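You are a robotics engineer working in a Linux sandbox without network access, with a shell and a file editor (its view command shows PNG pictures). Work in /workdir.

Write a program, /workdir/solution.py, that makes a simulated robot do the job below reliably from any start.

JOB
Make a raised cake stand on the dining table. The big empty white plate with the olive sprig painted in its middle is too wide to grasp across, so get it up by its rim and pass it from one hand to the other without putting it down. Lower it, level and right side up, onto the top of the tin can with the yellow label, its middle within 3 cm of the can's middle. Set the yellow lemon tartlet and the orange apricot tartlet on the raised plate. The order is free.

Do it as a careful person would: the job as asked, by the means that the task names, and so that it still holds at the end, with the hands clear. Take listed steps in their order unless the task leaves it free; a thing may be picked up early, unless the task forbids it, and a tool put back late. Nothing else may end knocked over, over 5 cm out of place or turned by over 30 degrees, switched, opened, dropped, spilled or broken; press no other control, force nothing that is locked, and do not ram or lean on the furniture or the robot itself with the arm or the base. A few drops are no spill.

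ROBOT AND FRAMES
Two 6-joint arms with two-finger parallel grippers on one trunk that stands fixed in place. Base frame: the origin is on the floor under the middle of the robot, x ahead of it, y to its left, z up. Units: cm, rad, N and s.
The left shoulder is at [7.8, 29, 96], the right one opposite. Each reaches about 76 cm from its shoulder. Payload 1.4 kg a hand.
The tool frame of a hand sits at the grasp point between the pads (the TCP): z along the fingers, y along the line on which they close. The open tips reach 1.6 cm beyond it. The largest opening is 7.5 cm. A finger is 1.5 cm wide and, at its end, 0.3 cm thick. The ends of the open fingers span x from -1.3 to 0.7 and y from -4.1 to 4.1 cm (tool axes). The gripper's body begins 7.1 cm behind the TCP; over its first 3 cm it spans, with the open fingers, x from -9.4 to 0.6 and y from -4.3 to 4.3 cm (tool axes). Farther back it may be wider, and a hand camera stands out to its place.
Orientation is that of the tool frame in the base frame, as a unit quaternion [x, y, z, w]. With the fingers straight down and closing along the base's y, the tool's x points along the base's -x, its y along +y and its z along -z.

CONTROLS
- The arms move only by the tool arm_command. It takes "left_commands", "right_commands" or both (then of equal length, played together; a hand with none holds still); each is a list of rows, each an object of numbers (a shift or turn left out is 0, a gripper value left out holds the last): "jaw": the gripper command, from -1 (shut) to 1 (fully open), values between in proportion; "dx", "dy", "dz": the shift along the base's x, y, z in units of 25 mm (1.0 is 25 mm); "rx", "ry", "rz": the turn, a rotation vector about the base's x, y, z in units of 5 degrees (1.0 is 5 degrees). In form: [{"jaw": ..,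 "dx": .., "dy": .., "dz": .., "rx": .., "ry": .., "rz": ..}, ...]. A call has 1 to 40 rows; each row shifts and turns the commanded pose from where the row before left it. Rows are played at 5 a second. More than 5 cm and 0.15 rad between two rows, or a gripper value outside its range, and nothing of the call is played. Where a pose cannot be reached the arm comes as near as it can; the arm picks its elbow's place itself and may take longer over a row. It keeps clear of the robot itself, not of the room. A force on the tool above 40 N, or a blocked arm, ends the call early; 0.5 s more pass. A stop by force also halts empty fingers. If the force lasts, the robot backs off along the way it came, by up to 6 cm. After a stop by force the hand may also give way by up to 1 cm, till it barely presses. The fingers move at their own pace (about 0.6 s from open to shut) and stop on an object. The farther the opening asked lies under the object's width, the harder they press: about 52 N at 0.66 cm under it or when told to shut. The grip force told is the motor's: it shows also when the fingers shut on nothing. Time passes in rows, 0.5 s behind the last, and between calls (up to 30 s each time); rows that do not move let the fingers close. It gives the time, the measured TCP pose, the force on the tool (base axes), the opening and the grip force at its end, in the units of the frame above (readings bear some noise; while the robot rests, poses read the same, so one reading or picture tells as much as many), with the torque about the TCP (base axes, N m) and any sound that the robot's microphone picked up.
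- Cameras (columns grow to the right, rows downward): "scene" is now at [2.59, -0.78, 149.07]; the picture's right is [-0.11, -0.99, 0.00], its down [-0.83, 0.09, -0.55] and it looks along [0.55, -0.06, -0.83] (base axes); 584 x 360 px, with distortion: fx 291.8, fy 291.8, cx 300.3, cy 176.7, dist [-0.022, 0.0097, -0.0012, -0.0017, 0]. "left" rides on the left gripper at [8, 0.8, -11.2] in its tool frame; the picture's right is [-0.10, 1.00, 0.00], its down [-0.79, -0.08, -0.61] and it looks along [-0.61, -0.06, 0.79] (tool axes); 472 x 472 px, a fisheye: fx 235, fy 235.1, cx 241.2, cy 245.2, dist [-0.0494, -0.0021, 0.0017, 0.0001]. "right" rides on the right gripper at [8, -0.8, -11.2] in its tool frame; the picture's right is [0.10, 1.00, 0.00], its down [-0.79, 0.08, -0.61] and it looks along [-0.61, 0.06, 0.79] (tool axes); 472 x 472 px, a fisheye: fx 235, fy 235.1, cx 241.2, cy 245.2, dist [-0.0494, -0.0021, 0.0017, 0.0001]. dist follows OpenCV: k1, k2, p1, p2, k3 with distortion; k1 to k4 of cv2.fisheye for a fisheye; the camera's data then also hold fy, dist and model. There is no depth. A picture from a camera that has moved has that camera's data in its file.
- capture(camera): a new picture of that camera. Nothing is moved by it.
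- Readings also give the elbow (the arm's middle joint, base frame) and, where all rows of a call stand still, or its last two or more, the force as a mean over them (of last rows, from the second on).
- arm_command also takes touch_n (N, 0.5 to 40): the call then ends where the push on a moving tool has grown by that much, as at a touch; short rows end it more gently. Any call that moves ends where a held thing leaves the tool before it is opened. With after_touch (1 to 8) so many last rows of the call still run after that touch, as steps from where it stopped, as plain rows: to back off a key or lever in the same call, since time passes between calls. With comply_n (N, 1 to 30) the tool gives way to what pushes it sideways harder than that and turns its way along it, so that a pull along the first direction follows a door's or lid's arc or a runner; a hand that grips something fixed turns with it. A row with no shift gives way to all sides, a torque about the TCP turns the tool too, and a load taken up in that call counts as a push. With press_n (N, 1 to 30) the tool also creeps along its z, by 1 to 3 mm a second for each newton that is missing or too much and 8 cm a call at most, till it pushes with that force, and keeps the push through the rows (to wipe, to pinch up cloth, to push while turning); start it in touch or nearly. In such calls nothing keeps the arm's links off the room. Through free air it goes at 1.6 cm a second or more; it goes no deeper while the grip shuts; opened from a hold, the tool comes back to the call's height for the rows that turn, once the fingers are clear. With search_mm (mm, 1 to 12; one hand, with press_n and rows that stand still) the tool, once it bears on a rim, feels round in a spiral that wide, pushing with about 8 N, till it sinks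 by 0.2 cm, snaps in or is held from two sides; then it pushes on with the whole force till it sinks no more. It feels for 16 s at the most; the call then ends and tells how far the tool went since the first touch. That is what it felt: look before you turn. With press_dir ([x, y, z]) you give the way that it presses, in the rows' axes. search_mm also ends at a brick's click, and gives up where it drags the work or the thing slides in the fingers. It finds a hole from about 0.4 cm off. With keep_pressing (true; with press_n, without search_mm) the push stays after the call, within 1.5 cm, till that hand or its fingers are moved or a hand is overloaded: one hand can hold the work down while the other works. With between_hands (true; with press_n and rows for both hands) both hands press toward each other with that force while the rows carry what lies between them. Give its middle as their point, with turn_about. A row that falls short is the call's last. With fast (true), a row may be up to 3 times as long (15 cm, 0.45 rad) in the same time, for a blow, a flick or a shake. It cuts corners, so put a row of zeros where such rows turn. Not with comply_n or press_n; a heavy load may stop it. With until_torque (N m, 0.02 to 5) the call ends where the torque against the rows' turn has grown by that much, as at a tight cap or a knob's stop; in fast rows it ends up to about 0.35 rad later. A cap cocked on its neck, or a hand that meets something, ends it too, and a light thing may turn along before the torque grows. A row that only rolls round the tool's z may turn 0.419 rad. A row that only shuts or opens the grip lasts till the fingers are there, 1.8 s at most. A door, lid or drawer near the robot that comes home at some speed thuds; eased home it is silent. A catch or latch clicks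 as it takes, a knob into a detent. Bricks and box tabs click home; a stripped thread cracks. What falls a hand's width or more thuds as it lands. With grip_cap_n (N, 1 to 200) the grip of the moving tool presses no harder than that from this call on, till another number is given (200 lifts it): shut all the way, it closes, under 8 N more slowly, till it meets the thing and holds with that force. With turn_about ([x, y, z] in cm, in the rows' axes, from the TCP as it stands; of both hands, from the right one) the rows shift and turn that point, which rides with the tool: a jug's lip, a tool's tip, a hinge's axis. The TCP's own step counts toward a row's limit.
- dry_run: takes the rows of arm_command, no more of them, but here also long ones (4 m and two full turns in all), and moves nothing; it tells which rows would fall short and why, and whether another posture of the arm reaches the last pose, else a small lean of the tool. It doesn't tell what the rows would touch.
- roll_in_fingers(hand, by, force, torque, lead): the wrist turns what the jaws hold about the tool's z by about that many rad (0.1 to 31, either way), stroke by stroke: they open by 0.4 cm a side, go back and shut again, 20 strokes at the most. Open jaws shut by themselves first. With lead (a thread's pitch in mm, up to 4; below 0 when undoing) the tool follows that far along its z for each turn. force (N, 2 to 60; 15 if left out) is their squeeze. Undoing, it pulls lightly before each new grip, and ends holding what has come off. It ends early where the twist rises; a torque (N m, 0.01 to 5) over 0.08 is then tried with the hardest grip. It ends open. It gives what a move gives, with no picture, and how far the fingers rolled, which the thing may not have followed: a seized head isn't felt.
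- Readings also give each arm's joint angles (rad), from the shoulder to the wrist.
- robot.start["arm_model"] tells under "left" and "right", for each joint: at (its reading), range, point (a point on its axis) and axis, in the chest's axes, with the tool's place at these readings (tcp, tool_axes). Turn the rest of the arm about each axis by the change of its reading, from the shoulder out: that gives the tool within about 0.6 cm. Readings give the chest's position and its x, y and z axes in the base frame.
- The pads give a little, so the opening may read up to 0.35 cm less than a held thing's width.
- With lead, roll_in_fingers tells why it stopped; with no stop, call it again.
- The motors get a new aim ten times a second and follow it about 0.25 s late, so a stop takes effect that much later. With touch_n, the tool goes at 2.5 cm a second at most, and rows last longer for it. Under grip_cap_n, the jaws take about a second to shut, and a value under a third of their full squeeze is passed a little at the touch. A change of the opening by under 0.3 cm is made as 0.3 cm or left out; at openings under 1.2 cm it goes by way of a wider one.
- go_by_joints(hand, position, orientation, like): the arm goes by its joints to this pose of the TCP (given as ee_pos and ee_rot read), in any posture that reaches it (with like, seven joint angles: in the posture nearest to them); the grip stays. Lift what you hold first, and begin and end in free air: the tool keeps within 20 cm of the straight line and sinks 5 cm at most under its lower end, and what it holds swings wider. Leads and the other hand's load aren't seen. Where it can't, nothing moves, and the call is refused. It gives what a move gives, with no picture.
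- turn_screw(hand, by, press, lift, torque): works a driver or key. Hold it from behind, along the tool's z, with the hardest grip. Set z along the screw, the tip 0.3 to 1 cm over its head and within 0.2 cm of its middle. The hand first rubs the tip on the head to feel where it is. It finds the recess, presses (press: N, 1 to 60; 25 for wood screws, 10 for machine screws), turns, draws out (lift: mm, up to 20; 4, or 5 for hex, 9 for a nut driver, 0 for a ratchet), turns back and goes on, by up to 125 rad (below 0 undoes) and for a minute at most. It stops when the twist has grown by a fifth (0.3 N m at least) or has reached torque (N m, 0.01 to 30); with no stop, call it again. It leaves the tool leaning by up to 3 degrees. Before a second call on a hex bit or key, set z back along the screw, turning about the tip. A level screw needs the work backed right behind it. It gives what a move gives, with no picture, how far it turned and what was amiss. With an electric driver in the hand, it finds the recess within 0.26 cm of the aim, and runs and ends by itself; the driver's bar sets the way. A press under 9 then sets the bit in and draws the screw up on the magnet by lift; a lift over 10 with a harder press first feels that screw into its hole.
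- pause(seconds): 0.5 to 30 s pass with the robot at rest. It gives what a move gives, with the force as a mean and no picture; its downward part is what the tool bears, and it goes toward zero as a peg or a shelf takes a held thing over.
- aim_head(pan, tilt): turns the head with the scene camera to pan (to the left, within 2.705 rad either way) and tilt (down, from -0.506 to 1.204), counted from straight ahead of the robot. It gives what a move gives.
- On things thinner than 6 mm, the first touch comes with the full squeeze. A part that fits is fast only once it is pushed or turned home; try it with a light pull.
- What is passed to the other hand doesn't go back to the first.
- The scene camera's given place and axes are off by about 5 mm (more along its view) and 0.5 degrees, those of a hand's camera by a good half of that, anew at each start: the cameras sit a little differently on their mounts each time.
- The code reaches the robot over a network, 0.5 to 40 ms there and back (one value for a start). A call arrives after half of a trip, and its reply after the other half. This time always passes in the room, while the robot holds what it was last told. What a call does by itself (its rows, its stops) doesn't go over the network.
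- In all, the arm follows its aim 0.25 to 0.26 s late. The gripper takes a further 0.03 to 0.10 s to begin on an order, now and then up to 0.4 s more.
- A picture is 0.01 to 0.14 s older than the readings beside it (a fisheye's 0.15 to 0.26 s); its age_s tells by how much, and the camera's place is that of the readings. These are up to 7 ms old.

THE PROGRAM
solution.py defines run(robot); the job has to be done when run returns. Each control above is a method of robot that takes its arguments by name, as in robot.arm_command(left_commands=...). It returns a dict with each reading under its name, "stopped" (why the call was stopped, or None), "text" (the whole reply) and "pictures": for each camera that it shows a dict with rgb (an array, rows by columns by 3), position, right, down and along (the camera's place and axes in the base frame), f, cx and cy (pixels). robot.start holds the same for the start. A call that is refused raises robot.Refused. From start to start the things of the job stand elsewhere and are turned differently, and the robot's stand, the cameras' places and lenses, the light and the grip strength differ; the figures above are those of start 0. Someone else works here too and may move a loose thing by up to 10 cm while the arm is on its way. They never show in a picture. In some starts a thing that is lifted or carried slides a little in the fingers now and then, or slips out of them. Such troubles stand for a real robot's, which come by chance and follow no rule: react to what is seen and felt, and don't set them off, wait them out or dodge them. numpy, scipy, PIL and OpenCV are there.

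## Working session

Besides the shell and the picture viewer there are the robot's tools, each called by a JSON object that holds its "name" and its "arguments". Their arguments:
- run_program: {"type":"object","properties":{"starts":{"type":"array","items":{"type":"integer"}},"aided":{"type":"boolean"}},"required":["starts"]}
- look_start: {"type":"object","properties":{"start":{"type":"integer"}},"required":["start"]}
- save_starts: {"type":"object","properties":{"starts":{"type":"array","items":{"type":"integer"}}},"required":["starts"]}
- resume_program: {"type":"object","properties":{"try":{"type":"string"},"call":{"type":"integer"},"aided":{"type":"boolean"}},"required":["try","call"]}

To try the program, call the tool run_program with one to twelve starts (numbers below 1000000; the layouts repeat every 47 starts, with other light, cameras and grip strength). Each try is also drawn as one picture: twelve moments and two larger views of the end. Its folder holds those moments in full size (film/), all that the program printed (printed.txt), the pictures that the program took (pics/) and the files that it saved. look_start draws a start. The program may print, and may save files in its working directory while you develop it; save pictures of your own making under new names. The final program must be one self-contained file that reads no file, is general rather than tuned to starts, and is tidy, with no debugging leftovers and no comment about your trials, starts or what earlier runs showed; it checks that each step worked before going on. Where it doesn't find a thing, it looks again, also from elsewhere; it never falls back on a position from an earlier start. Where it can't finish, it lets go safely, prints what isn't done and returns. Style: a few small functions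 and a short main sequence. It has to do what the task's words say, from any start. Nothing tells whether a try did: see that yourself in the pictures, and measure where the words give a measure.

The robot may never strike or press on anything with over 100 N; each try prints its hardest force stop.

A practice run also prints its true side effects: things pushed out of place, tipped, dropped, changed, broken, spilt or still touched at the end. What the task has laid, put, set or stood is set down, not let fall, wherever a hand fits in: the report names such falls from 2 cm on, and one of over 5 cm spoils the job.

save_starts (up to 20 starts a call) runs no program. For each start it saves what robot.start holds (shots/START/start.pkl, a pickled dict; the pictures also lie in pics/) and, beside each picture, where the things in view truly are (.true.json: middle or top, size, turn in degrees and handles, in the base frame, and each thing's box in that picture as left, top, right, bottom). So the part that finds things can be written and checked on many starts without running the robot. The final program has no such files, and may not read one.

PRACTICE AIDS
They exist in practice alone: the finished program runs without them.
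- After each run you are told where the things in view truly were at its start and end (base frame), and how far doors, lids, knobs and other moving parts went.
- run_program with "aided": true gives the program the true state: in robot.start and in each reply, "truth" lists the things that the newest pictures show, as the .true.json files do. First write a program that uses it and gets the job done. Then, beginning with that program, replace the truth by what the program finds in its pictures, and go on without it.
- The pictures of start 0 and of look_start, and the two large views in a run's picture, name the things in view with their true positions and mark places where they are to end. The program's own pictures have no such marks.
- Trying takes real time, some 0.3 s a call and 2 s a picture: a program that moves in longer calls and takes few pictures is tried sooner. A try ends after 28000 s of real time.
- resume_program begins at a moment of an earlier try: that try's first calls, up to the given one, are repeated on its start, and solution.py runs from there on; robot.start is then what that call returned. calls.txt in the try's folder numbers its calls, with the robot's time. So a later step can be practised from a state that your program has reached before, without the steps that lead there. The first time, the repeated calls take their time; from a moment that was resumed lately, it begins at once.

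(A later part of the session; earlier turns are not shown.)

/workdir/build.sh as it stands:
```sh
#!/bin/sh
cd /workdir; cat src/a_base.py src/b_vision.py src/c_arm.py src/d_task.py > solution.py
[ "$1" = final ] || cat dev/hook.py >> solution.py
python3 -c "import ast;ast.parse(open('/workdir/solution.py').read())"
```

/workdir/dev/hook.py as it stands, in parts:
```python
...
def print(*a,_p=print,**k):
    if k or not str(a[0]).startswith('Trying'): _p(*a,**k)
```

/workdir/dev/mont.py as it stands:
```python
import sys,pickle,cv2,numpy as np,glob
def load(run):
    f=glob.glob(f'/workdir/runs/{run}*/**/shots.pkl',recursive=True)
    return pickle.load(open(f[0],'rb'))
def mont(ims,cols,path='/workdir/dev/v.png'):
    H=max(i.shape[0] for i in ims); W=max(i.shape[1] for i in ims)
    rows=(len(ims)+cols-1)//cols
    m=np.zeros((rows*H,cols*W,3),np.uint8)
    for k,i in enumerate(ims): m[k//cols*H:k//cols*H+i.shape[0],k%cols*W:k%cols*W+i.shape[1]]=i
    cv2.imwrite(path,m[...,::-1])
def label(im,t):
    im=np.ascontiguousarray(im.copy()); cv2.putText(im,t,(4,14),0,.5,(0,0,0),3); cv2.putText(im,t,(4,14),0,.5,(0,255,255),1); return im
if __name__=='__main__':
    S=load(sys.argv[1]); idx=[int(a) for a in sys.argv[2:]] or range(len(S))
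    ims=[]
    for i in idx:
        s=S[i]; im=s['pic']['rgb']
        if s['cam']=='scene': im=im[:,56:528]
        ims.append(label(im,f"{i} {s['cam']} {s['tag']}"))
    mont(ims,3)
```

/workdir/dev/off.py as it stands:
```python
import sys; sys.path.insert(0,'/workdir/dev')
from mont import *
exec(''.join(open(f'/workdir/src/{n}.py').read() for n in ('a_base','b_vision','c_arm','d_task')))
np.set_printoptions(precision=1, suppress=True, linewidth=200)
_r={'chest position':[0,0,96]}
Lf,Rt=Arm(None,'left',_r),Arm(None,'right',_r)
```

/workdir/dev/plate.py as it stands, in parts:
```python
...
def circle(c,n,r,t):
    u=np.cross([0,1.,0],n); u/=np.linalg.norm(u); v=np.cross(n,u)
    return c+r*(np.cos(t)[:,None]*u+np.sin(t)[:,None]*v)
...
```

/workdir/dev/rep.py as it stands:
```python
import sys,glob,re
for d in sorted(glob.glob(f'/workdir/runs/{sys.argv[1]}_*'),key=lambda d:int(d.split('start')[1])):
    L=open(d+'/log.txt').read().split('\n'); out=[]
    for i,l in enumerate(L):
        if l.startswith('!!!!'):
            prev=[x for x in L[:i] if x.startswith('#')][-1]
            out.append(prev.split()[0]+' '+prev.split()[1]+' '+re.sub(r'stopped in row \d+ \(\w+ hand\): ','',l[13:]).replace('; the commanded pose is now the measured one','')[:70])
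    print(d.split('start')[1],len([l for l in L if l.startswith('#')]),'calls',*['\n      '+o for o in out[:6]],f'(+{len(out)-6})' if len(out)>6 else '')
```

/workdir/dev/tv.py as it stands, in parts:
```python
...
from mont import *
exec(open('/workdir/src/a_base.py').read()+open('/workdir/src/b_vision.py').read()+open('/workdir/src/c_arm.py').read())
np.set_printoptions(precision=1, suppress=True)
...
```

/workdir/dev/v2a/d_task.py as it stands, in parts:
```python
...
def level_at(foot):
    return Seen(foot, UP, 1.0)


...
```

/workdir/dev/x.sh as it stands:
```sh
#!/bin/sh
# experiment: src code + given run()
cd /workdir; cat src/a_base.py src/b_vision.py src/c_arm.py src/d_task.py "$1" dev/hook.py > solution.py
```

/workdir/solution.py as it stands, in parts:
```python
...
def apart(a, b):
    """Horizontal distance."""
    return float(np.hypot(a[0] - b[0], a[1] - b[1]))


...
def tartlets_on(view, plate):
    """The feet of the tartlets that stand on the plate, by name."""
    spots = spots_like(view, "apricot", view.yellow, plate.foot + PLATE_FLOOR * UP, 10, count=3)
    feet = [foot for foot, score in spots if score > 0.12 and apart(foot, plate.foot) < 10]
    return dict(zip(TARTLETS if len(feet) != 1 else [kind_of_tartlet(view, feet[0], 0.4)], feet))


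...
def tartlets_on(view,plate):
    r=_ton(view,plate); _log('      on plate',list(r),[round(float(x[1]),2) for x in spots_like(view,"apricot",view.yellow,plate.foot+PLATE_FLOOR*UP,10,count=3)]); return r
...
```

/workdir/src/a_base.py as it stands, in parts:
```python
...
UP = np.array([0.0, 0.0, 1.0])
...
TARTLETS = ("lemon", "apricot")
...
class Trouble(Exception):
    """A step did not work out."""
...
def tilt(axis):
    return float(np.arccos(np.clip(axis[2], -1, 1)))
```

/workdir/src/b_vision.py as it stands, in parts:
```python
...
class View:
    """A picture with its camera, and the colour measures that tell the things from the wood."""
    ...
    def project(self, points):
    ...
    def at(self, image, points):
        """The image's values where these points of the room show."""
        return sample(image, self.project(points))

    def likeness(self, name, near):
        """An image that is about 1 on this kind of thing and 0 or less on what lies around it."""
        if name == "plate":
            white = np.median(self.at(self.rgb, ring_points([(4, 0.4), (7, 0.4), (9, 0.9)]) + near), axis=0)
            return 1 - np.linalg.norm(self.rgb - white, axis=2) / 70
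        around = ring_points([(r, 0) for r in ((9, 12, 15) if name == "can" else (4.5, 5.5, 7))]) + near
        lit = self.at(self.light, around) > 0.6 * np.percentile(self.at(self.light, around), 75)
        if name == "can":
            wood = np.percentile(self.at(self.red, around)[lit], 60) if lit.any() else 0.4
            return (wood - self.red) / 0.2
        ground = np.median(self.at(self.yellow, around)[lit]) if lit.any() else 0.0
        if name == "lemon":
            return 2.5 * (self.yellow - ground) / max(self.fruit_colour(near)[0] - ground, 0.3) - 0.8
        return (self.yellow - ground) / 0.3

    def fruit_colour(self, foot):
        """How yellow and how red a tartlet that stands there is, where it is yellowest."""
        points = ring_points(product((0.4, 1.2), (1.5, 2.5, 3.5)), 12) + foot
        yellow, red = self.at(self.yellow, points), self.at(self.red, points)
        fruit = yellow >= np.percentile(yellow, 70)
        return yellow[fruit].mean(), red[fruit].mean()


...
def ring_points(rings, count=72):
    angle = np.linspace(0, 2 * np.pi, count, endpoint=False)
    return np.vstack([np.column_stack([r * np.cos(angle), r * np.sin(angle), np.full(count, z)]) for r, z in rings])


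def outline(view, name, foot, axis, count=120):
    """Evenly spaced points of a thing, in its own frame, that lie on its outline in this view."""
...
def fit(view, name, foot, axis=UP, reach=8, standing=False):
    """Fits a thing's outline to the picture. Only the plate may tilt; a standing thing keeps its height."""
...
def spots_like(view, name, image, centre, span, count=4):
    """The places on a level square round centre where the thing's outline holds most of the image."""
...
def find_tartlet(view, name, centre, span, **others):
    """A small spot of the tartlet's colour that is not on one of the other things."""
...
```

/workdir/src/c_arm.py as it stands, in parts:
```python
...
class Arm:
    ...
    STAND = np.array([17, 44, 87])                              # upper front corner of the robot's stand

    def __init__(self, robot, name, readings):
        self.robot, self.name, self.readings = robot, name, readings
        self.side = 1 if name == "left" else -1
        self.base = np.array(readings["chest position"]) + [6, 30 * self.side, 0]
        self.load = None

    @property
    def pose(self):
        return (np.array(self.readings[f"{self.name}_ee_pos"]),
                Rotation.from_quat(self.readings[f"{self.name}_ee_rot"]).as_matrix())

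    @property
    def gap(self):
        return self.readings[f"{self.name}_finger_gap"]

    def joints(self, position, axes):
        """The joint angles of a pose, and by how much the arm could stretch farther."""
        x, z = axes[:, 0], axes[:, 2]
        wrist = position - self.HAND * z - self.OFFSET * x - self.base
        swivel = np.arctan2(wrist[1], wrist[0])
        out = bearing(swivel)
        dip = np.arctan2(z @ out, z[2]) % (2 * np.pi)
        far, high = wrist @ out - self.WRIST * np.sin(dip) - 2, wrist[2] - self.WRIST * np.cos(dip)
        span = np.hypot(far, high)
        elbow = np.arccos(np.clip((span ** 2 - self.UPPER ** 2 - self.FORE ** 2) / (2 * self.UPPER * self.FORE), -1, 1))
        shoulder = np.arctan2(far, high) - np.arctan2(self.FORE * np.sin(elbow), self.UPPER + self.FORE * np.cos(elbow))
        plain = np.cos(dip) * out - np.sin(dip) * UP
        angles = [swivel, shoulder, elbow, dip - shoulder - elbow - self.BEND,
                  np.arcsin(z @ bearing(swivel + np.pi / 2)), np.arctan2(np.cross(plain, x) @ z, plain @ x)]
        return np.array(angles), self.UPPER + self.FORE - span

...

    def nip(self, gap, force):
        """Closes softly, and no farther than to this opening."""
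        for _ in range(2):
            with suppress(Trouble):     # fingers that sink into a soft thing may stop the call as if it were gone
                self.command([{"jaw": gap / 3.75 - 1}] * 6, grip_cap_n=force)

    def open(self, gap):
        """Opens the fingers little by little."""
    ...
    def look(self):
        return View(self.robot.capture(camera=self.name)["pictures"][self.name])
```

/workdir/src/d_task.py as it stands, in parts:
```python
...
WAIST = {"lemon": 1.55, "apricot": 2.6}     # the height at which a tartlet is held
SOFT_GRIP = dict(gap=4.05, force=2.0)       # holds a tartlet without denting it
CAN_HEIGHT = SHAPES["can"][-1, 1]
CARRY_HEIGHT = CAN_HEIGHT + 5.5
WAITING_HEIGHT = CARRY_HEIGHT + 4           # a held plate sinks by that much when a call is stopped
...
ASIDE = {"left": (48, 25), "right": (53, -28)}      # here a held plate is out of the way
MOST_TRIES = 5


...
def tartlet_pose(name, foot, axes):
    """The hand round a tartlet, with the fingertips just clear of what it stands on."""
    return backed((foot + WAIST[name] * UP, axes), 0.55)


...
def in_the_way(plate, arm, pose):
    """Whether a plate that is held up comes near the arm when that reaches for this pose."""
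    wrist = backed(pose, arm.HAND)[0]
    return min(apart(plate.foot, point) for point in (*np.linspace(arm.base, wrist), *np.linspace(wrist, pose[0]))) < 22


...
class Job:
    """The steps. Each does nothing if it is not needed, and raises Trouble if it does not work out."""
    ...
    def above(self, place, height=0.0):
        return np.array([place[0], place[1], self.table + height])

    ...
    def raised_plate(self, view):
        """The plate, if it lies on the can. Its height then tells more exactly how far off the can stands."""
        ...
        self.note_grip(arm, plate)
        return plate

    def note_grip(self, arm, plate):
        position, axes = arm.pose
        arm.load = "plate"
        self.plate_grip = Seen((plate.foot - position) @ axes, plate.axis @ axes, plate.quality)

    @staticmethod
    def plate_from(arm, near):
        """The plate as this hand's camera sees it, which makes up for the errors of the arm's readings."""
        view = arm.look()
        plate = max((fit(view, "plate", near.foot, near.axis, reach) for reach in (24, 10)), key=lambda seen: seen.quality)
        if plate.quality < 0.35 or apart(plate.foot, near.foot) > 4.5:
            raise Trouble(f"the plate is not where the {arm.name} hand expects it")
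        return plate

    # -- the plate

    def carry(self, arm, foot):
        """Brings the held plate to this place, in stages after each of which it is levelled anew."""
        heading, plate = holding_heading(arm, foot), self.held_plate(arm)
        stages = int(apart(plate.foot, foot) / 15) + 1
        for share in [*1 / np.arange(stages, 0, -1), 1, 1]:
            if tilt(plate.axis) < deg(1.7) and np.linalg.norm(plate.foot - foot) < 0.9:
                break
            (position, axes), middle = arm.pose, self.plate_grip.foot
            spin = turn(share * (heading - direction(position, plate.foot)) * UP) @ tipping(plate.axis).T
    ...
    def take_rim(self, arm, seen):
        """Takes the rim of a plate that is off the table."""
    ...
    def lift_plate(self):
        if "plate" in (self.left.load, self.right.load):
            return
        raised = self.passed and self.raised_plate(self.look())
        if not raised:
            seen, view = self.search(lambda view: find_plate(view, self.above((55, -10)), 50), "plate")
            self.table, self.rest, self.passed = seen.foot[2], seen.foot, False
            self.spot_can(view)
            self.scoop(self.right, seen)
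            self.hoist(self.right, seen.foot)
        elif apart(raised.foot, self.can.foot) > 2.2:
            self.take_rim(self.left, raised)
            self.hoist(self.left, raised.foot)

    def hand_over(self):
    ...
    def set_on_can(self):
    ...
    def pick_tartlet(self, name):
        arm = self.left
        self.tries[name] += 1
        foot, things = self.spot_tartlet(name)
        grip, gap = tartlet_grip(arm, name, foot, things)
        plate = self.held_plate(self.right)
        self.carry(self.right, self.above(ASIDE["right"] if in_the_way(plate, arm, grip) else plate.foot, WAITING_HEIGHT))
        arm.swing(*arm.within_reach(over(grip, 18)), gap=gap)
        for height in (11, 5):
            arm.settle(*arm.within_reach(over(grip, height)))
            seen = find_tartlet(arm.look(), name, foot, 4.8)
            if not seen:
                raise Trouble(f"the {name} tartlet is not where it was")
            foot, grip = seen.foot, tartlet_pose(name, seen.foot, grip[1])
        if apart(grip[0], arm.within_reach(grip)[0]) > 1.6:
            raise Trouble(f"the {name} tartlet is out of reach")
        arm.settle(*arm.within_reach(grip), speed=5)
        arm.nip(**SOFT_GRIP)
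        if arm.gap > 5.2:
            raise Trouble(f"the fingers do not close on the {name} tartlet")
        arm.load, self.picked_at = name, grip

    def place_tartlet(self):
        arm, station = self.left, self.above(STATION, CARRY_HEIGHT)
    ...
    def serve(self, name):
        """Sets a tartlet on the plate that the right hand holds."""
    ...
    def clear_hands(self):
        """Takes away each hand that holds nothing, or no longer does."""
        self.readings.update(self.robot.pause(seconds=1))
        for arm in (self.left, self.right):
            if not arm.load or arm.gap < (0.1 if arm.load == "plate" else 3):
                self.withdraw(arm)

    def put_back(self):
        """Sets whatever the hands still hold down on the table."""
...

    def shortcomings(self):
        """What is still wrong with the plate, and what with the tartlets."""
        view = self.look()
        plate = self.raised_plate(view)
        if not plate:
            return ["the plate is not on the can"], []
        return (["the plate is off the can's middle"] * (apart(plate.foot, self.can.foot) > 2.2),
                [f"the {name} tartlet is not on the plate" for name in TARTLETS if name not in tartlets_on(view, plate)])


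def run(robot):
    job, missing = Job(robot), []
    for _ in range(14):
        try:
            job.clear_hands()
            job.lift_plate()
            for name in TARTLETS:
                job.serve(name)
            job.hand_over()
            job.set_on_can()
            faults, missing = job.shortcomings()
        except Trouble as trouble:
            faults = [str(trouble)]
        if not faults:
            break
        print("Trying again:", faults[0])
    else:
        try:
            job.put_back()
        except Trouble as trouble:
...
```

View /workdir/dev/v.png

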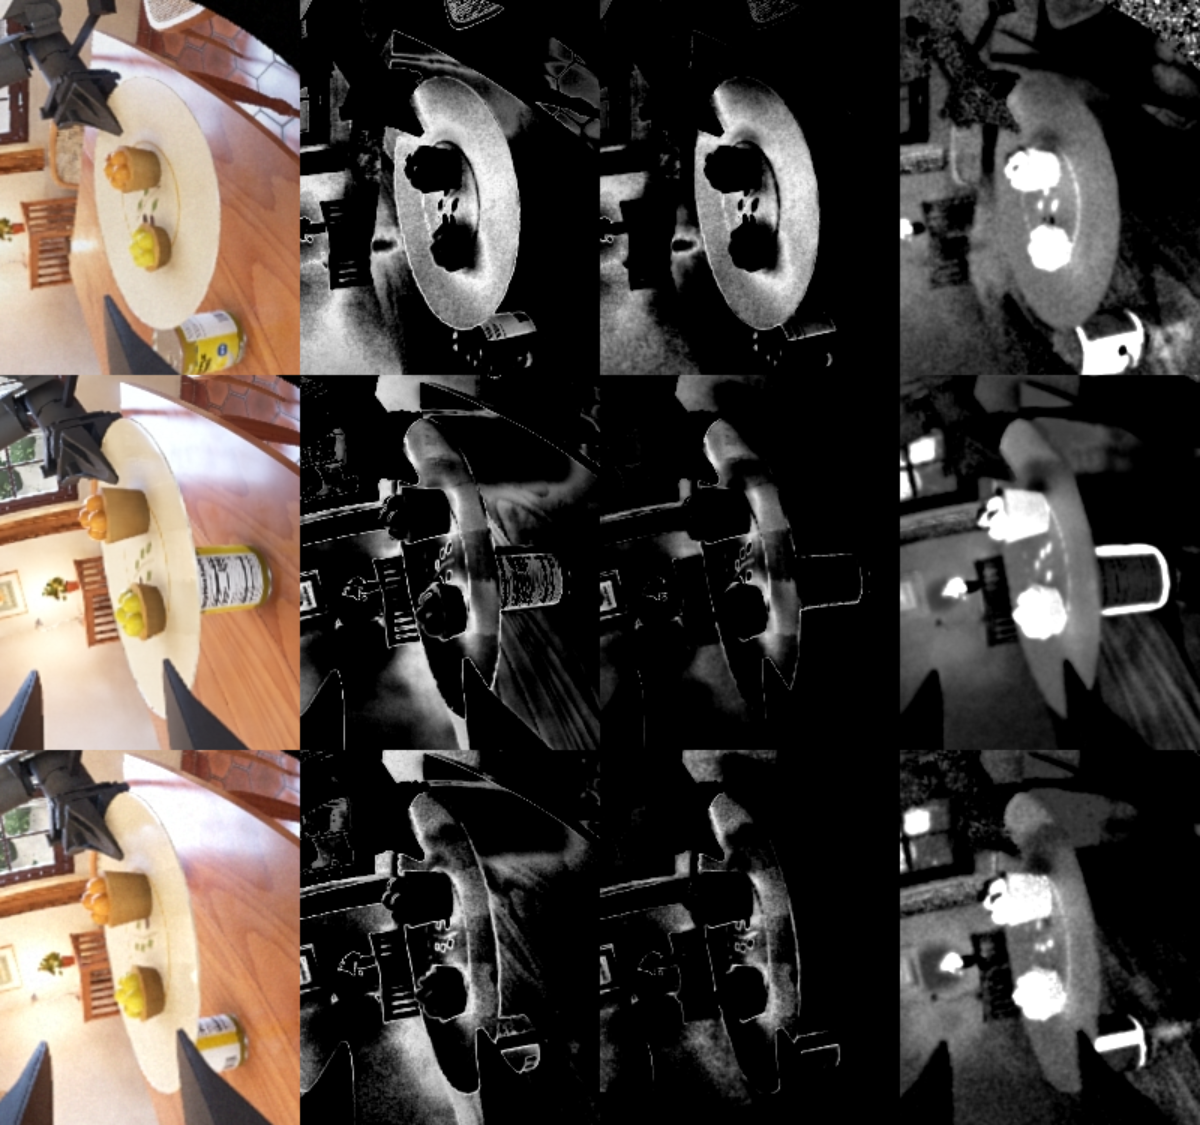

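```bash
cd /workdir/dev && cat > t31.py <<'E'
from off import *
from multiprocessing import Pool
cv2.setNumThreads(1)
D=pickle.load(open('/tmp/pset.pkl','rb'))
_old=View.likeness
OUT=[(8,0.7),(9.5,1.0),(11,1.4)]
def mk(rings,sl,sy,sr):
    def f(s,name,near):
        r,g,b=np.moveaxis(s.rgb,2,0)
        F=np.dstack([(r+g+b)/3/sl,(2*g-r-b)/sy,(r-g)/sr])
        return 1-np.linalg.norm(F-np.median(s.at(F,ring_points(rings)+near),axis=0),axis=2)
    return f
def rgbout(s,name,near):
    return 1-np.linalg.norm(s.rgb-np.median(s.at(s.rgb,ring_points(OUT)+near),axis=0),axis=2)/70
VAR={'old':_old,'rgbout':rgbout,'80/40/40':mk(OUT,80,40,40),'120/40/40':mk(OUT,120,40,40),'120/30/50':mk(OUT,120,30,50),'100/60/40':mk(OUT,100,60,40)}
def one(k):
    o=D[k]; v=View(o['pic']); res={}
    for n,f in VAR.items():
        View.likeness=f
        res[n]=tuple(max((fit(v,'plate',*o['near'],reach) for reach in (24,10)),key=lambda s:s.quality))
    return res
if __name__=='__main__':
    R=Pool(2).map(one,range(len(D))); pickle.dump(R,open('/tmp/pres.pkl','wb'))
    kinds=np.array([(o['tag'].split()+['take_rim'])[1].split(':')[0] for o in D])
    ref=np.array([np.median([r[n][0] for n in VAR],axis=0) for r in R])
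    for n in VAR:
        q=np.array([r[n][2] for r in R]); e=np.linalg.norm(np.array([r[n][0] for r in R])-ref,axis=1)
        print(f'{n:10}',*[f"| {k[:5]} q {np.percentile(q[kinds==k],[0,10,50]).round(2).tolist()} e {np.percentile(e[kinds==k],[50,95,100]).round(2).tolist()}" for k in ('scoop','take_rim','place_tartlet')])
E
time OMP_NUM_THREADS=1 python3 t31.py
```

```text
old        | scoop q [0.7, 0.81, 0.88] e [0.07, 0.46, 1.37] | take_ q [0.35, 0.56, 0.68] e [0.11, 1.07, 3.31] | place q [0.4, 0.66, 0.85] e [0.04, 0.07, 0.09]
rgbout     | scoop q [0.27, 0.8, 0.89] e [0.07, 0.48, 4.28] | take_ q [0.52, 0.65, 0.74] e [0.07, 0.24, 0.57] | place q [0.27, 0.66, 0.84] e [0.04, 0.08, 3.75]
80/40/40   | scoop q [0.65, 0.81, 0.9] e [0.01, 0.12, 0.48] | take_ q [0.57, 0.64, 0.73] e [0.02, 0.1, 0.2] | place q [0.4, 0.66, 0.87] e [0.0, 0.01, 0.07]
120/40/40  | scoop q [0.69, 0.8, 0.9] e [0.02, 0.16, 0.44] | take_ q [0.46, 0.62, 0.71] e [0.02, 0.09, 0.19] | place q [0.39, 0.66, 0.86] e [0.02, 0.03, 0.05]
120/30/50  | scoop q [0.69, 0.8, 0.9] e [0.03, 0.23, 0.69] | take_ q [0.43, 0.63, 0.71] e [0.07, 0.22, 1.79] | place q [0.41, 0.66, 0.86] e [0.02, 0.05, 0.06]
100/60/40  | scoop q [0.67, 0.79, 0.89] e [0.02, 0.12, 1.1] | take_ q [0.5, 0.62, 0.71] e [0.02, 0.24, 2.18] | place q [0.4, 0.66, 0.84] e [0.01, 0.03, 0.04]
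real	2m33.503s
user	4m56.609s
sys	0m1.466s
```

```bash
cd /workdir/dev && cat > t32.py <<'E'
from t31 import *
def one(d):
    try: S=pickle.load(open(d+'/shots.pkl','rb'))
    except Exception: return []
    out=[]
    for i,s in enumerate(S):
        f=[f for f in s.get('fits',[]) if f[0]=='plate']; t=[t for t in s['truth'] or [] if t['name'].startswith('din')]
        if s['cam']=='scene' and f and t and (i%3==0 or i==len(S)-1):
            v=View(s['pic']); row=[]
            for n in ('old','80/40/40'):
                View.likeness=VAR[n]; e=fit(v,'plate',*f[-1][2],**f[-1][3]); row.append([*(e.foot+0.9*e.axis-t[0]['centre']),np.degrees(tilt(e.axis))-t[0]['tilt'],e.quality,i==0])
            out.append(row)
    return out
if __name__=='__main__':
    A=np.array(sum(Pool(2).map(one,sorted(glob.glob('/workdir/runs/02[34]_*')+glob.glob('/workdir/runs/030_*')+glob.glob('/workdir/runs/044_*'))),[]))
    np.set_printoptions(precision=2)
    for first in (1,0):
      B=A[A[:,0,5]==first]; print(len(B))
      for k in (0,1): print(B[:,k,:5].mean(0),B[:,k,:5].std(0),np.abs(B[:,k,:4]).max(0),B[:,k,4].min())
E
time OMP_NUM_THREADS=1 python3 t32.py
```

```text
29
[-0.15  0.24  0.93  0.76  1.  ] [0.63 0.56 0.58 0.27 0.  ] [1.33 1.41 1.8  1.26] 0.9833333333333333
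[-0.08  0.19  0.81  0.73  1.  ] [0.62 0.56 0.61 0.27 0.  ] [1.18 1.4  1.76 1.2 ] 1.0
335
[-0.09  0.12  0.73  0.12  0.91] [0.58 0.5  0.53 0.57 0.04] [1.65 1.39 2.19 1.44] 0.675
[0.04 0.1  0.6  0.12 0.92] [0.57 0.5  0.54 0.56 0.04] [1.1  1.33 1.92 1.44] 0.6666666666666666
real	0m26.619s
user	0m50.543s
sys	0m1.407s
```

```bash
cd /workdir && python3 - <<'E'
def sub(f,a,b):
    s=open(f).read(); assert s.count(a)==1,(f,a,s.count(a)); open(f,'w').write(s.replace(a,b))
sub('src/b_vision.py','''            white = np.median(self.at(self.rgb, ring_points([(4, 0.4), (7, 0.4), (9, 0.9)]) + near), axis=0)
            return 1 - np.linalg.norm(self.rgb - white, axis=2) / 70
''','''            r, g, b = np.moveaxis(self.rgb, 2, 0)
            tone = np.dstack([(r + g + b) / 6, 2 * g - r - b, r - g]) / 40
            white = np.median(self.at(tone, ring_points([(8, 0.7), (9.5, 1.0), (11, 1.4)]) + near), axis=0)
            return 1 - np.linalg.norm(tone - white, axis=2)
''')
E
cd dev; cat > t33.py <<'E'
from off import *
ims=[]
for d in sorted(glob.glob('/workdir/runs/044_*')):
    try: S=pickle.load(open(d+'/shots.pkl','rb'))
    except Exception: continue
    K=[s for s in S if 'place_tartlet:797' in s['tag']]
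    for s in K:
        name='apricot' if s is K[-1] else 'lemon'; v=View(s['pic']); st=s['state']
        p=np.array(st['left_ee_pos']); R=Rotation.from_quat(st['left_ee_rot']).as_matrix(); foot=p+0.55*R[:,2]-WAIST[name]*UP
        e=fit(v,name,foot,reach=15); f=find_tartlet(v,name,foot,1.6); im=s['pic']['rgb'].copy()
        for q in v.project(outline(v,name,foot,UP,30)+foot): cv2.circle(im,tuple(map(int,np.round(q))),1,(255,0,0),-1)
        sc=spots_like(v,name,v.yellow,foot,1.6,1)[0][1]
        print(d[-8:],name,f'{e.quality:.2f}',e.foot-foot,bool(f),np.round(v.fruit_colour(foot),2).tolist(),f'{sc:.2f}')
        ims.append(im[150:330,150:330])
ims+=[0*ims[0]]*(-len(ims)%8)
cv2.imwrite('v.png',np.vstack([np.hstack(ims[i:i+8]) for i in range(0,len(ims),8)])[...,::-1])
E
python3 t33.py
```

```text
start103 lemon 0.69 [ 1.2  0.2 -0.2] True [1.1399999856948853, 0.20000000298023224] 0.96
start103 apricot 0.63 [ 0.4 -0.2 -0.3] True [0.28999999165534973, 0.3400000035762787] 0.33
start108 lemon 0.65 [-0.2  0.2  0.1] True [1.149999976158142, 0.05999999865889549] 1.04
start108 apricot 0.53 [ 1.8 -0.3  0.8] False [0.2800000011920929, 0.15000000596046448] 0.20
start110 lemon 0.00 [0. 0. 0.] False [-0.019999999552965164, 0.05999999865889549] 0.05
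start110 lemon 0.60 [ 1.6  0.3 -0.1] True [1.0800000429153442, 0.10999999940395355] 0.97
start110 apricot 0.48 [0.6 0.2 0. ] True [0.2800000011920929, 0.3199999928474426] 0.27
start115 lemon 0.68 [ 0.3 -0.2  0. ] True [1.1699999570846558, 0.029999999329447746] 0.98
start115 apricot 0.60 [ 0.5 -0.2  0.2] True [0.3700000047683716, 0.3400000035762787] 0.29
_start56 lemon 0.54 [ 1.3 -0.  -0.3] True [1.0700000524520874, 0.14000000059604645] 0.88
_start56 apricot 0.58 [ 0.1 -0.3 -0.5] True [0.3499999940395355, 0.4099999964237213] 0.34
_start96 lemon 0.54 [ 1.2 -0.6 -0.7] True [1.1200000047683716, 0.1599999964237213] 0.86
_start96 apricot 0.63 [ 0.9 -0.1 -0.1] True [0.2800000011920929, 0.38999998569488525] 0.32
_start99 lemon 0.67 [ 1.1 -0.3 -0.1] True [1.1200000047683716, 0.1599999964237213] 1.10
_start99 apricot 0.50 [ 0.3 -0.  -0.4] True [0.3499999940395355, 0.4300000071525574] 0.32
```

View /workdir/dev/v.png

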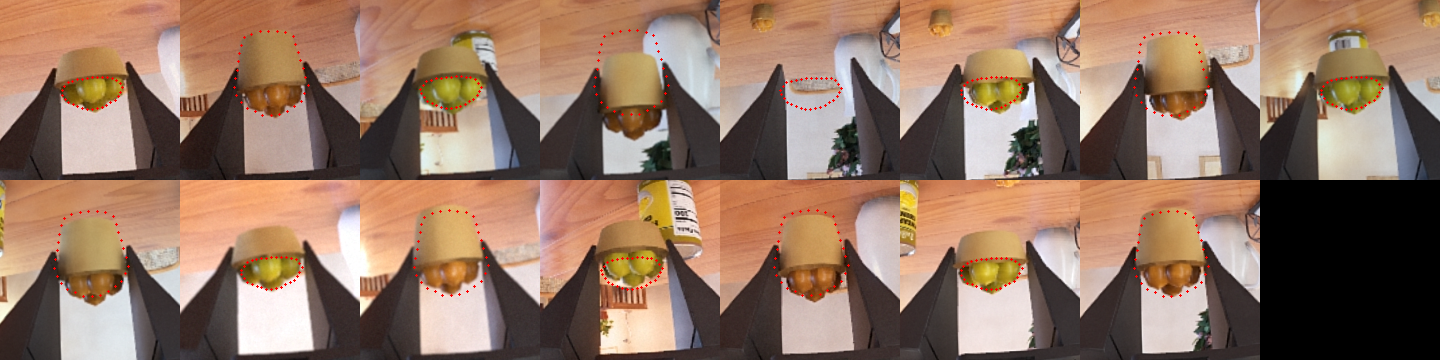

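```bash
cd /workdir/dev; cat > t34.py <<'E'
from off import *
pos,neg=[],[]
for d in sorted(glob.glob('/workdir/runs/02[34]_*')+glob.glob('/workdir/runs/030_*')+glob.glob('/workdir/runs/04[46-9]_*')+glob.glob('/workdir/runs/05*')):
    try: S=pickle.load(open(d+'/shots.pkl','rb'))
    except Exception: continue
    for s in S:
        if s['cam']!='left': continue
        st=s['state']; p=np.array(st['left_ee_pos']); R=Rotation.from_quat(st['left_ee_rot']).as_matrix()
        held='place_tartlet' in s['tag']
        if not held and not('pick_tartlet' in s['tag'] and p[2]>87): continue
        v=View(s['pic']); sc=spots_like(v,'apricot',v.yellow,p+0.55*R[:,2]-2.6*UP,1.6,1)[0][1]
        (pos if held else neg).append(round(float(sc),2))
print(sorted(pos)[:25],len(pos)); print(sorted(neg)[::-1][:25],len(neg))
E
python3 t34.py
```

```text
[0.01, 0.02, 0.14, 0.18, 0.18, 0.18, 0.18, 0.18, 0.19, 0.19, 0.19, 0.2, 0.2, 0.2, 0.2, 0.2, 0.2, 0.2, 0.21, 0.21, 0.22, 0.22, 0.22, 0.22, 0.23] 74
[0.48, 0.47, 0.35, 0.34, 0.34, 0.33, 0.31, 0.26, 0.24, 0.24, 0.22, 0.17, 0.14, 0.13, 0.13, 0.1, 0.06, 0.06, 0.05, 0.04, 0.03, 0.03, 0.03, 0.03, 0.03] 64
```

```bash
cd /workdir && python3 - <<'E'
def sub(f,a,b):
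    s=open(f).read(); assert s.count(a)==1,(f,a,s.count(a)); open(f,'w').write(s.replace(a,b))
sub('src/c_arm.py','''    def nip(self, gap, force):
        """Closes softly, and no farther than to this opening."""
        for _ in range(2):
''','''    def nip(self, gap):
        """Closes with a few newtons, and no farther than to this opening."""
        for force in (2, 3):
''')
sub('src/c_arm.py','''    def joints(self, position, axes):''','''    @property
    def squeeze(self):
        return self.readings[f"{self.name}_grip_force"]

    def joints(self, position, axes):''')
sub('src/d_task.py','SOFT_GRIP = dict(gap=4.05, force=2.0)       # holds a tartlet without denting it\n','SOFT_GAP = 4.05                             # this opening holds a tartlet without denting it\n')
sub('src/d_task.py','arm.nip(**SOFT_GRIP)','arm.nip(SOFT_GAP)')
sub('src/d_task.py','''        arm.look()
        heading, axes =''','''        if not self.still_holds(arm):
            raise Trouble(f"the {arm.load} tartlet is not in the hand")
        heading, axes =''')
sub('src/d_task.py','''    # -- the plate

''','''    @staticmethod
    def still_holds(arm):
        """Whether the hand's load is between its fingers. A softly held tartlet may be seen but not felt."""
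        if arm.load not in TARTLETS:
            return arm.load == "plate" and arm.gap > 0.1
        view, foot = arm.look(), arm.pose[0] - tartlet_pose(arm.load, np.zeros(3), arm.pose[1])[0]
        return arm.squeeze > 0.4 or spots_like(view, arm.load, view.yellow, foot, 1.6)[0][1] > 0.1

    # -- the plate

''')
sub('src/d_task.py','''            if not arm.load or arm.gap < (0.1 if arm.load == "plate" else 3):
''','''            if not self.still_holds(arm):
''')
E
cat > dev/x4.py <<'E'
_lower=Job.lower_onto_can; _N=[0]
def _bad(self,arm,unmoved):
    _N[0]+=1
    if _N[0]==1:
        true=self.can; self.can=level_at(true.foot+[2.0,1.8,0]); r=_lower(self,arm,True); self.can=true; return r
    return _lower(self,arm,unmoved)
Job.lower_onto_can=_bad
E
dev/x.sh dev/x4.py
```

```text
(no output)
```

{"name": "run_program", "arguments": {"starts": [60,110,111,119], "aided": true}}

```text
start 60: the program ran to its end; ended at 327 s after 223 calls; force stops 0; side effects: none; picture: runs/046_start60/film.png
truly, at the start (base frame, cm): dinner plate middle [58.1, -44.4, 77.4], turned 82.0 degrees; can of fruit middle [61.3, -13.5, 82.2], turned -25.0 degrees; lemon tartlet middle [47.7, 5.4, 78.1], turned -37.0 degrees; apricot tartlet middle [58.2, 11.9, 78.8], turned -166.0 degrees
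truly, at the end (base frame, cm): dinner plate middle [61.3, -13.4, 88.9], turned 109.0 degrees; can of fruit middle [61.3, -13.5, 82.2], turned -25.0 degrees; lemon tartlet middle [63.7, -10.3, 90.5], turned -61.0 degrees; apricot tartlet middle [56.6, -13.5, 91.2], turned 166.0 degrees
Done.

start 110: the program ran to its end; ended at 259 s after 162 calls; force stops 0; side effects: none; picture: runs/046_start110/film.png
truly, at the start (base frame, cm): dinner plate middle [59.9, -28.6, 77.4], turned 1.0 degrees; can of fruit middle [68.8, -1.7, 82.2], turned 117.0 degrees; lemon tartlet middle [55.2, 23.8, 78.1], turned -155.0 degrees; apricot tartlet middle [71.0, 12.2, 78.8], turned 38.0 degrees
truly, at the end (base frame, cm): dinner plate middle [68.8, -1.8, 88.9], turned 25.0 degrees; can of fruit middle [68.8, -1.7, 82.2], turned 117.0 degrees; lemon tartlet middle [69.6, 2.8, 90.5], turned -179.0 degrees; apricot tartlet middle [64.4, -2.2, 91.2], turned 20.0 degrees
Done.

start 111: the program ran to its end; ended at 274 s after 180 calls; force stops 0; side effects: none; picture: runs/046_start111/film.png
truly, at the start (base frame, cm): dinner plate middle [52.8, -37.1, 77.4], turned -102.0 degrees; can of fruit middle [77.0, -10.3, 82.2], turned 65.0 degrees; lemon tartlet middle [50.0, 24.0, 78.1], turned 70.0 degrees; apricot tartlet middle [62.4, 24.4, 78.8], turned -84.0 degrees
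truly, at the end (base frame, cm): dinner plate middle [76.4, -10.2, 88.9], turned -55.0 degrees; can of fruit middle [77.0, -10.3, 82.2], turned 66.0 degrees; lemon tartlet middle [76.5, -5.9, 90.5], turned 66.0 degrees; apricot tartlet middle [73.4, -13.1, 91.2], turned -92.0 degrees
Done.

start 119: the program ran to its end; ended at 262 s after 167 calls; force stops 0; side effects: none; picture: runs/046_start119/film.png
truly, at the start (base frame, cm): dinner plate middle [54.4, -32.2, 77.4], turned -154.0 degrees; can of fruit middle [57.5, -4.1, 82.2], turned -54.0 degrees; lemon tartlet middle [51.7, 10.5, 78.1], turned 136.0 degrees; apricot tartlet middle [68.9, 14.8, 78.8], turned 82.0 degrees
truly, at the end (base frame, cm): dinner plate middle [57.7, -4.1, 88.9], turned -125.0 degrees; can of fruit middle [57.5, -4.1, 82.2], turned -54.0 degrees; lemon tartlet middle [56.3, 1.1, 90.5], turned 131.0 degrees; apricot tartlet middle [52.6, -5.2, 91.2], turned 67.0 degrees
Done.
```

```bash
cd /workdir; python3 dev/rep.py 046; for d in runs/046_*; do echo -n "$d: "; grep -E "(pick|place)_tartlet:[0-9]+<.* t[0-9]+ l" $d/log.txt | grep -oE "g[34]\.[0-9]+ [0-9]+N( stopped)?" | uniq | head -12| tr '\n' ' '; echo; grep -c "take_rim.*<lift_plate" $d/log.txt; done; sed -n '/lower_onto_can/,$p' runs/046_start60/log.txt | grep -E "TROUBLE|din|can \[" | cut -c1-170 | head -50
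```

```text
60 219 calls 
      #37 pick_tartlet:795<serve:832 the lemon tartlet is not where it was 
      #96 pick_tartlet:802<serve:832 the left arm the held thing left the tool 
      #97 pick_tartlet:802<serve:832 the left arm the held thing left the tool 
110 159 calls 
      #76 pick_tartlet:802<serve:832 the left arm the held thing left the tool 
111 177 calls 
      #80 pick_tartlet:802<serve:832 the left arm the held thing left the tool 
119 164 calls 
      #83 pick_tartlet:802<serve:832 the left arm the held thing left the tool 
runs/046_start110: g4.36 6N g4.03 1N stopped g4.03 2N g4.03 1N 
10
runs/046_start111: g4.28 5N g4.28 6N g4.28 5N g4.28 6N g4.28 5N g4.03 2N stopped g4.03 3N g4.03 2N 
11
runs/046_start119: g4.24 3N g4.24 2N g4.24 3N g4.24 2N g4.24 3N g4.24 1N g3.9 4N stopped g3.9 4N g3.9 3N g3.9 4N 
9
runs/046_start60: g4.34 7N g4.37 6N g4.32 4N g4.29 3N g4.29 4N g4.29 3N g4.11 1N stopped g4.03 2N stopped g4.03 3N g4.03 2N g4.03 3N g4.03 2N 
9
#138 carry:634<lower_onto_can:736 PIC53 scene [din [51.8 -6.4 92.8] 3] [lem [53.8 -2.9 93.7] 3] [apr [47.2 -7.2 93.9] 3]
#140 carry:643<lower_onto_can:736 PIC54 scene [din [ 63.5 -11.5  92.8] 2] [lem [65.5 -8.1 93.6] 2] [apr [ 58.9 -12.2  93.9] 2]
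#142 carry:643<lower_onto_can:736 PIC55 scene [din [ 63.1 -11.6  93. ] 1] [lem [65.2 -8.2 93.8] 1] [apr [ 58.4 -12.3  94. ] 1]
#144 carry:643<lower_onto_can:736 PIC56 scene [din [ 62.8 -11.8  93.3] 0] [lem [64.9 -8.4 94.2] 0] [apr [ 58.1 -12.3  94.3] 0]
#147 carry:643<lower_onto_can:737 PIC58 scene [din [ 62.6 -11.7  93.1] 3] [lem [64.7 -8.3 94.1] 3] [apr [ 57.8 -12.2  93.8] 3]
#149 carry:643<lower_onto_can:737 PIC59 scene [din [ 62.6 -11.7  90.2] 0] [lem [64.7 -8.3 91.1] 0] [apr [ 57.9 -12.2  91.1] 0]
#156 shortcomings:874 PIC60 scene [din [ 62.8 -11.7  88. ] 0] [lem [64.9 -8.3 88.9] 0] [apr [ 58.1 -12.3  88.9] 0]
#170 carry:634<hoist:695 PIC65 scene [din [ 62.2 -10.9  89.7] 8] [lem [64.5 -7.6 90.5] 8] [apr [ 57.8 -11.7  91.1] 8]
#172 carry:643<hoist:695 PIC66 scene [din [ 63.1 -11.2  92.8] 1] [lem [65.2 -7.9 93.7] 1] [apr [ 58.5 -11.9  93.8] 1]
#174 carry:643<hoist:695 PIC67 scene [din [ 62.2 -11.8  95.3] 2] [lem [64.4 -8.5 96.2] 2] [apr [ 57.4 -12.1  96.2] 2]
#176 carry:643<hoist:695 PIC68 scene [din [ 62.8 -11.6  95.1] 2] [lem [65.  -8.3 96. ] 2] [apr [ 58.1 -12.1  95.8] 2]
#179 carry:643<lower_onto_can:736 PIC70 scene [din [ 61.5 -13.1  93.9] 1] [lem [63.7 -9.9 94.8] 1] [apr [ 56.7 -13.5  94.8] 1]
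#182 carry:643<lower_onto_can:737 PIC72 scene [din [ 60.7 -13.9  90.8] 1] [lem [ 63.3 -10.9  91.6] 1] [apr [ 56.  -13.8  91.8] 1]
      fit can [ 61.7 -13.7  79.1] ax[-6.7  2. ] q0.33
#186 carry:643<lower_onto_can:742 PIC75 scene [din [ 61.6 -13.2  92.1] 1] [lem [ 63.9 -10.1  93. ] 1] [apr [ 56.9 -13.5  93. ] 1]
#188 carry:643<lower_onto_can:742 PIC76 scene [din [ 61.5 -13.3  92.7] 1] [lem [ 63.8 -10.1  93.6] 1] [apr [ 56.8 -13.6  93.6] 1]
#190 carry:643<lower_onto_can:742 PIC77 scene [din [ 61.3 -13.5  93.5] 1] [lem [ 63.7 -10.3  94.3] 1] [apr [ 56.7 -13.7  94.4] 1]
#193 carry:643<set_on_can:755 PIC79 scene [din [56.2 -1.5 94.9] 2] [lem [57.9  2.  95.9] 2] [apr [51.5 -2.6 95.6] 2]
#195 carry:643<set_on_can:755 PIC80 scene [din [51.8 11.8 94.1] 2] [lem [52.6 15.6 95.2] 2] [apr [47.6  9.5 94.9] 2]
#197 carry:643<set_on_can:755 PIC81 scene [din [47.4 24.3 94.8] 2] [lem [47.3 28.3 95.7] 2] [apr [43.7 21.2 95.5] 2]
#199 carry:643<set_on_can:755 PIC82 scene [din [47.  24.4 94. ] 0] [lem [46.9 28.3 94.9] 0] [apr [43.4 21.3 94.9] 0]
      fit can [ 61.7 -13.3  77.2] ax[0. 0.] q0.82
#203 carry:643<lower_onto_can:736 PIC85 scene [din [51.7 12.6 93. ] 1] [lem [52.4 16.5 94. ] 1] [apr [47.6 10.2 93.9] 1]
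#205 carry:643<lower_onto_can:736 PIC86 scene [din [56.7  0.1 93.5] 2] [lem [58.2  3.8 94.3] 2] [apr [52.2 -1.3 94.4] 2]
#207 carry:643<lower_onto_can:736 PIC87 scene [din [ 62.  -13.4  93.5] 3] [lem [ 64.3 -10.2  94.2] 3] [apr [ 57.4 -13.7  94.5] 3]
#209 carry:643<lower_onto_can:736 PIC88 scene [din [ 60.8 -13.5  92.5] 1] [lem [ 63.3 -10.4  93.4] 1] [apr [ 56.1 -13.6  93.5] 1]
#211 carry:643<lower_onto_can:736 PIC89 scene [din [ 61.1 -13.6  92.6] 0] [lem [ 63.5 -10.5  93.5] 0] [apr [ 56.4 -13.8  93.5] 0]
#214 carry:643<lower_onto_can:737 PIC91 scene [din [ 61.1 -13.8  92.6] 2] [lem [ 63.5 -10.8  93.5] 2] [apr [ 56.3 -13.9  93.3] 2]
#216 carry:643<lower_onto_can:737 PIC92 scene [din [ 61.  -13.8  90.5] 0] [lem [ 63.5 -10.7  91.4] 0] [apr [ 56.3 -13.9  91.4] 0]
#223 shortcomings:874 PIC93 scene [din [ 61.3 -13.4  88. ] 0] [lem [ 63.7 -10.3  88.9] 0] [apr [ 56.6 -13.5  88.9] 0]
```

```bash
cd /workdir && python3 - <<'E'
def sub(f,a,b):
    s=open(f).read(); assert s.count(a)==1,(f,a,s.count(a)); open(f,'w').write(s.replace(a,b))
sub('src/c_arm.py','''        for force in (2, 3):
            with suppress(Trouble):     # fingers that sink into a soft thing may stop the call as if it were gone
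''','''        with suppress(Trouble):     # fingers that sink into a soft thing may stop the call as if it were gone
            for force in (2, 3):
''')
sub('src/d_task.py','''        self.carry(self.right, self.above(ASIDE["right"] if in_the_way(plate, arm, grip) else plate.foot, WAITING_HEIGHT))
''','''        waiting = self.above(ASIDE["right"] if in_the_way(plate, arm, grip) else plate.foot, WAITING_HEIGHT)
        self.carry(self.right, waiting)
''')
sub('src/d_task.py','''        arm.load, self.picked_at = name, grip
''','''        arm.load, self.picked_at = name, grip
        self.carry(self.right, waiting)
''')
E
cat > dev/x4.py <<'E'
def _fail(*a): raise Trouble('forced')
_init=Job.__init__
def _i(self,robot):
    _init(self,robot)
    y=[t for t in robot.start['truth'] if t['name'].startswith('can')][0]['centre'][0]
    if y>75: self.set_on_can=_fail
    elif y>65: self.hand_over=_fail
    else: globals()['free_place']=_fail
Job.__init__=_i
E
dev/x.sh dev/x4.py
```

```text
(no output)
```

{"name": "run_program", "arguments": {"starts": [110,111,119], "aided": true}}

```text
start 110: the program ran to its end; ended at 191 s after 140 calls; force stops 0; side effects: none; picture: runs/047_start110/film.png
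truly, at the start (base frame, cm): dinner plate middle [59.9, -28.6, 77.4], turned 1.0 degrees; can of fruit middle [68.8, -1.7, 82.2], turned 117.0 degrees; lemon tartlet middle [55.2, 23.8, 78.1], turned -155.0 degrees; apricot tartlet middle [71.0, 12.2, 78.8], turned 38.0 degrees
truly, at the end (base frame, cm): dinner plate middle [59.8, -29.9, 77.4], turned 3.0 degrees; can of fruit middle [68.8, -1.7, 82.2], turned 117.0 degrees; lemon tartlet middle [62.5, -25.9, 79.0], turned 155.0 degrees; apricot tartlet middle [56.3, -28.0, 79.7], turned -7.0 degrees
Not done: forced

start 111: the program ran to its end; ended at 237 s after 148 calls; force stops 0; side effects: none; picture: runs/047_start111/film.png
truly, at the start (base frame, cm): dinner plate middle [52.8, -37.1, 77.4], turned -102.0 degrees; can of fruit middle [77.0, -10.3, 82.2], turned 65.0 degrees; lemon tartlet middle [50.0, 24.0, 78.1], turned 70.0 degrees; apricot tartlet middle [62.4, 24.4, 78.8], turned -84.0 degrees
truly, at the end (base frame, cm): dinner plate middle [51.8, -35.2, 77.4], turned -69.0 degrees; can of fruit middle [77.0, -10.3, 82.2], turned 65.0 degrees; lemon tartlet middle [52.8, -31.5, 79.0], turned 51.0 degrees; apricot tartlet middle [48.8, -38.7, 79.7], turned -108.0 degrees
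Not done: forced

start 119: the program ran to its end; ended at 161 s after 149 calls; force stops 0; side effects: none; picture: runs/047_start119/film.png
truly, at the start (base frame, cm): dinner plate middle [54.4, -32.2, 77.4], turned -154.0 degrees; can of fruit middle [57.5, -4.1, 82.2], turned -54.0 degrees; lemon tartlet middle [51.7, 10.5, 78.1], turned 136.0 degrees; apricot tartlet middle [68.9, 14.8, 78.8], turned 82.0 degrees
truly, at the end (base frame, cm): dinner plate middle [52.9, -31.8, 77.4], turned -157.0 degrees; can of fruit middle [57.5, -4.1, 82.2], turned -54.0 degrees; lemon tartlet middle [51.6, 10.7, 78.1], turned 137.0 degrees; apricot tartlet middle [68.9, 14.8, 78.8], turned 82.0 degrees
Not done: forced
```

```bash
cd /workdir && python3 - <<'E'
def sub(f,a,b):
    s=open(f).read(); assert s.count(a)==1,(f,a,s.count(a)); open(f,'w').write(s.replace(a,b))
f='src/d_task.py'; s=open(f).read(); i=s.index('    def shortcomings(self):')
s=s[:i]+'''    def shortcomings(self):
        """What the head camera shows to be undone."""
        view = self.look()
        plate = self.raised_plate(view)
        served = tartlets_on(view, plate) if plate else {}
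        undone = [] if plate and apart(plate.foot, self.can.foot) <= OFF_CENTRE else [PLATE_UNDONE]
        return undone + [f"the {name} tartlet is not on the raised plate" for name in TARTLETS if name not in served]


def run(robot):
    job = Job(robot)
    for _ in range(MOST_ROUNDS):
        try:
            job.clear_hands()
            job.lift_plate()
            for name in TARTLETS:
                job.serve(name)
            job.hand_over()
            job.set_on_can()
            if PLATE_UNDONE not in job.shortcomings():
                break
        except (Trouble, robot.Refused) as trouble:
            print("Trying again:", trouble)
    else:
        with suppress(Trouble, robot.Refused):
            job.put_back()
    undone = job.shortcomings()
    print("Not done: " + "; ".join(undone) if undone else "Done.")
'''
open(f,'w').write(s)
sub(f,'MOST_TRIES = 5\n','''OFF_CENTRE = 2.2                # a plate that is farther off the can's middle is set down anew
MOST_TRIES, MOST_ROUNDS = 5, 14     # for each tartlet, and for the whole job
PLATE_UNDONE = "the plate is not on the middle of the can"
''')
sub(f,'elif apart(raised.foot, self.can.foot) > 2.2:','elif apart(raised.foot, self.can.foot) > OFF_CENTRE:')
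E
./build.sh final; awk 'length>120{print FILENAME": "FNR": "length}' src/*.py; python3 -m pyflakes solution.py 2>&1 | head; sed -n 1,22p src/d_task.py; grep -n "def spot_tartlet" -A20 src/d_task.py
```

```text
src/d_task.py: 183: 123
src/d_task.py: 332: 121
python3.13: No module named pyflakes


# ---------------------------------------------------------------- planning

LEVEL_PITCH = deg(12)           # fingers that hold the rim at this pitch hold the plate level
RIM_GRIP = (9.7, 1.0)           # where they hold it: distance from its middle, height over its foot
SCOOP = dict(pitch=deg(19), roll=deg(87))   # the lower finger lies almost flat, with only its tip on the table
WAIST = {"lemon": 1.55, "apricot": 2.6}     # the height at which a tartlet is held
SOFT_GAP = 4.05                             # this opening holds a tartlet without denting it
CAN_HEIGHT = SHAPES["can"][-1, 1]
CARRY_HEIGHT = CAN_HEIGHT + 5.5
WAITING_HEIGHT = CARRY_HEIGHT + 4           # a held plate sinks by that much when a call is stopped
STATION = (52, -6)              # both hands reach a plate that is held over this place
ASIDE = {"left": (48, 25), "right": (53, -28)}      # here a held plate is out of the way
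OFF_CENTRE = 2.2                # a plate that is farther off the can's middle is set down anew
MOST_TRIES, MOST_ROUNDS = 5, 14     # for each tartlet, and for the whole job
PLATE_UNDONE = "the plate is not on the middle of the can"


def rim_pose(arm, plate, heading, distance=RIM_GRIP[0], height=RIM_GRIP[1], pitch=LEVEL_PITCH, roll=deg(90)):
    """The hand at the plate's rim, one finger over the other."""
    lean = tipping(plate.axis)
335:    def spot_tartlet(self, name):
336-        """Where a tartlet stands on the table, and what stands around it."""
337-        arm, found = self.left, self.tartlets_on_table()
338-        if name not in found or self.tries[name] == 3:
339-            self.carry(self.right, self.above(ASIDE["right"], CARRY_HEIGHT))
340-            found = self.tartlets_on_table()
341-        foot, things = found.pop(name, None), self.obstacles()
342-        if foot is not None and self.tries[name] != 3:
343-            return foot, {**found, **things}
344-        for x, y, heading in ((50, 24, -35), (42, 8, 0), (45, 30, 10)):
345-            arm.swing(self.above((x, y), 23), grip_frame(deg(heading), deg(50)), gap=7.5)
346-            seen = find_tartlet(arm.look(), name, self.above((x, y)) + 10 * bearing(deg(heading)), 24, can=self.can)
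347-            if seen:
348-                return self.above(seen.foot), {**found, **things}
349-        raise Trouble(f"the {name} tartlet is not to be seen")
350-
351-    def pick_tartlet(self, name):
352-        arm = self.left
353-        self.tries[name] += 1
354-        foot, things = self.spot_tartlet(name)
355-        grip, gap = tartlet_grip(arm, name, foot, things)
```

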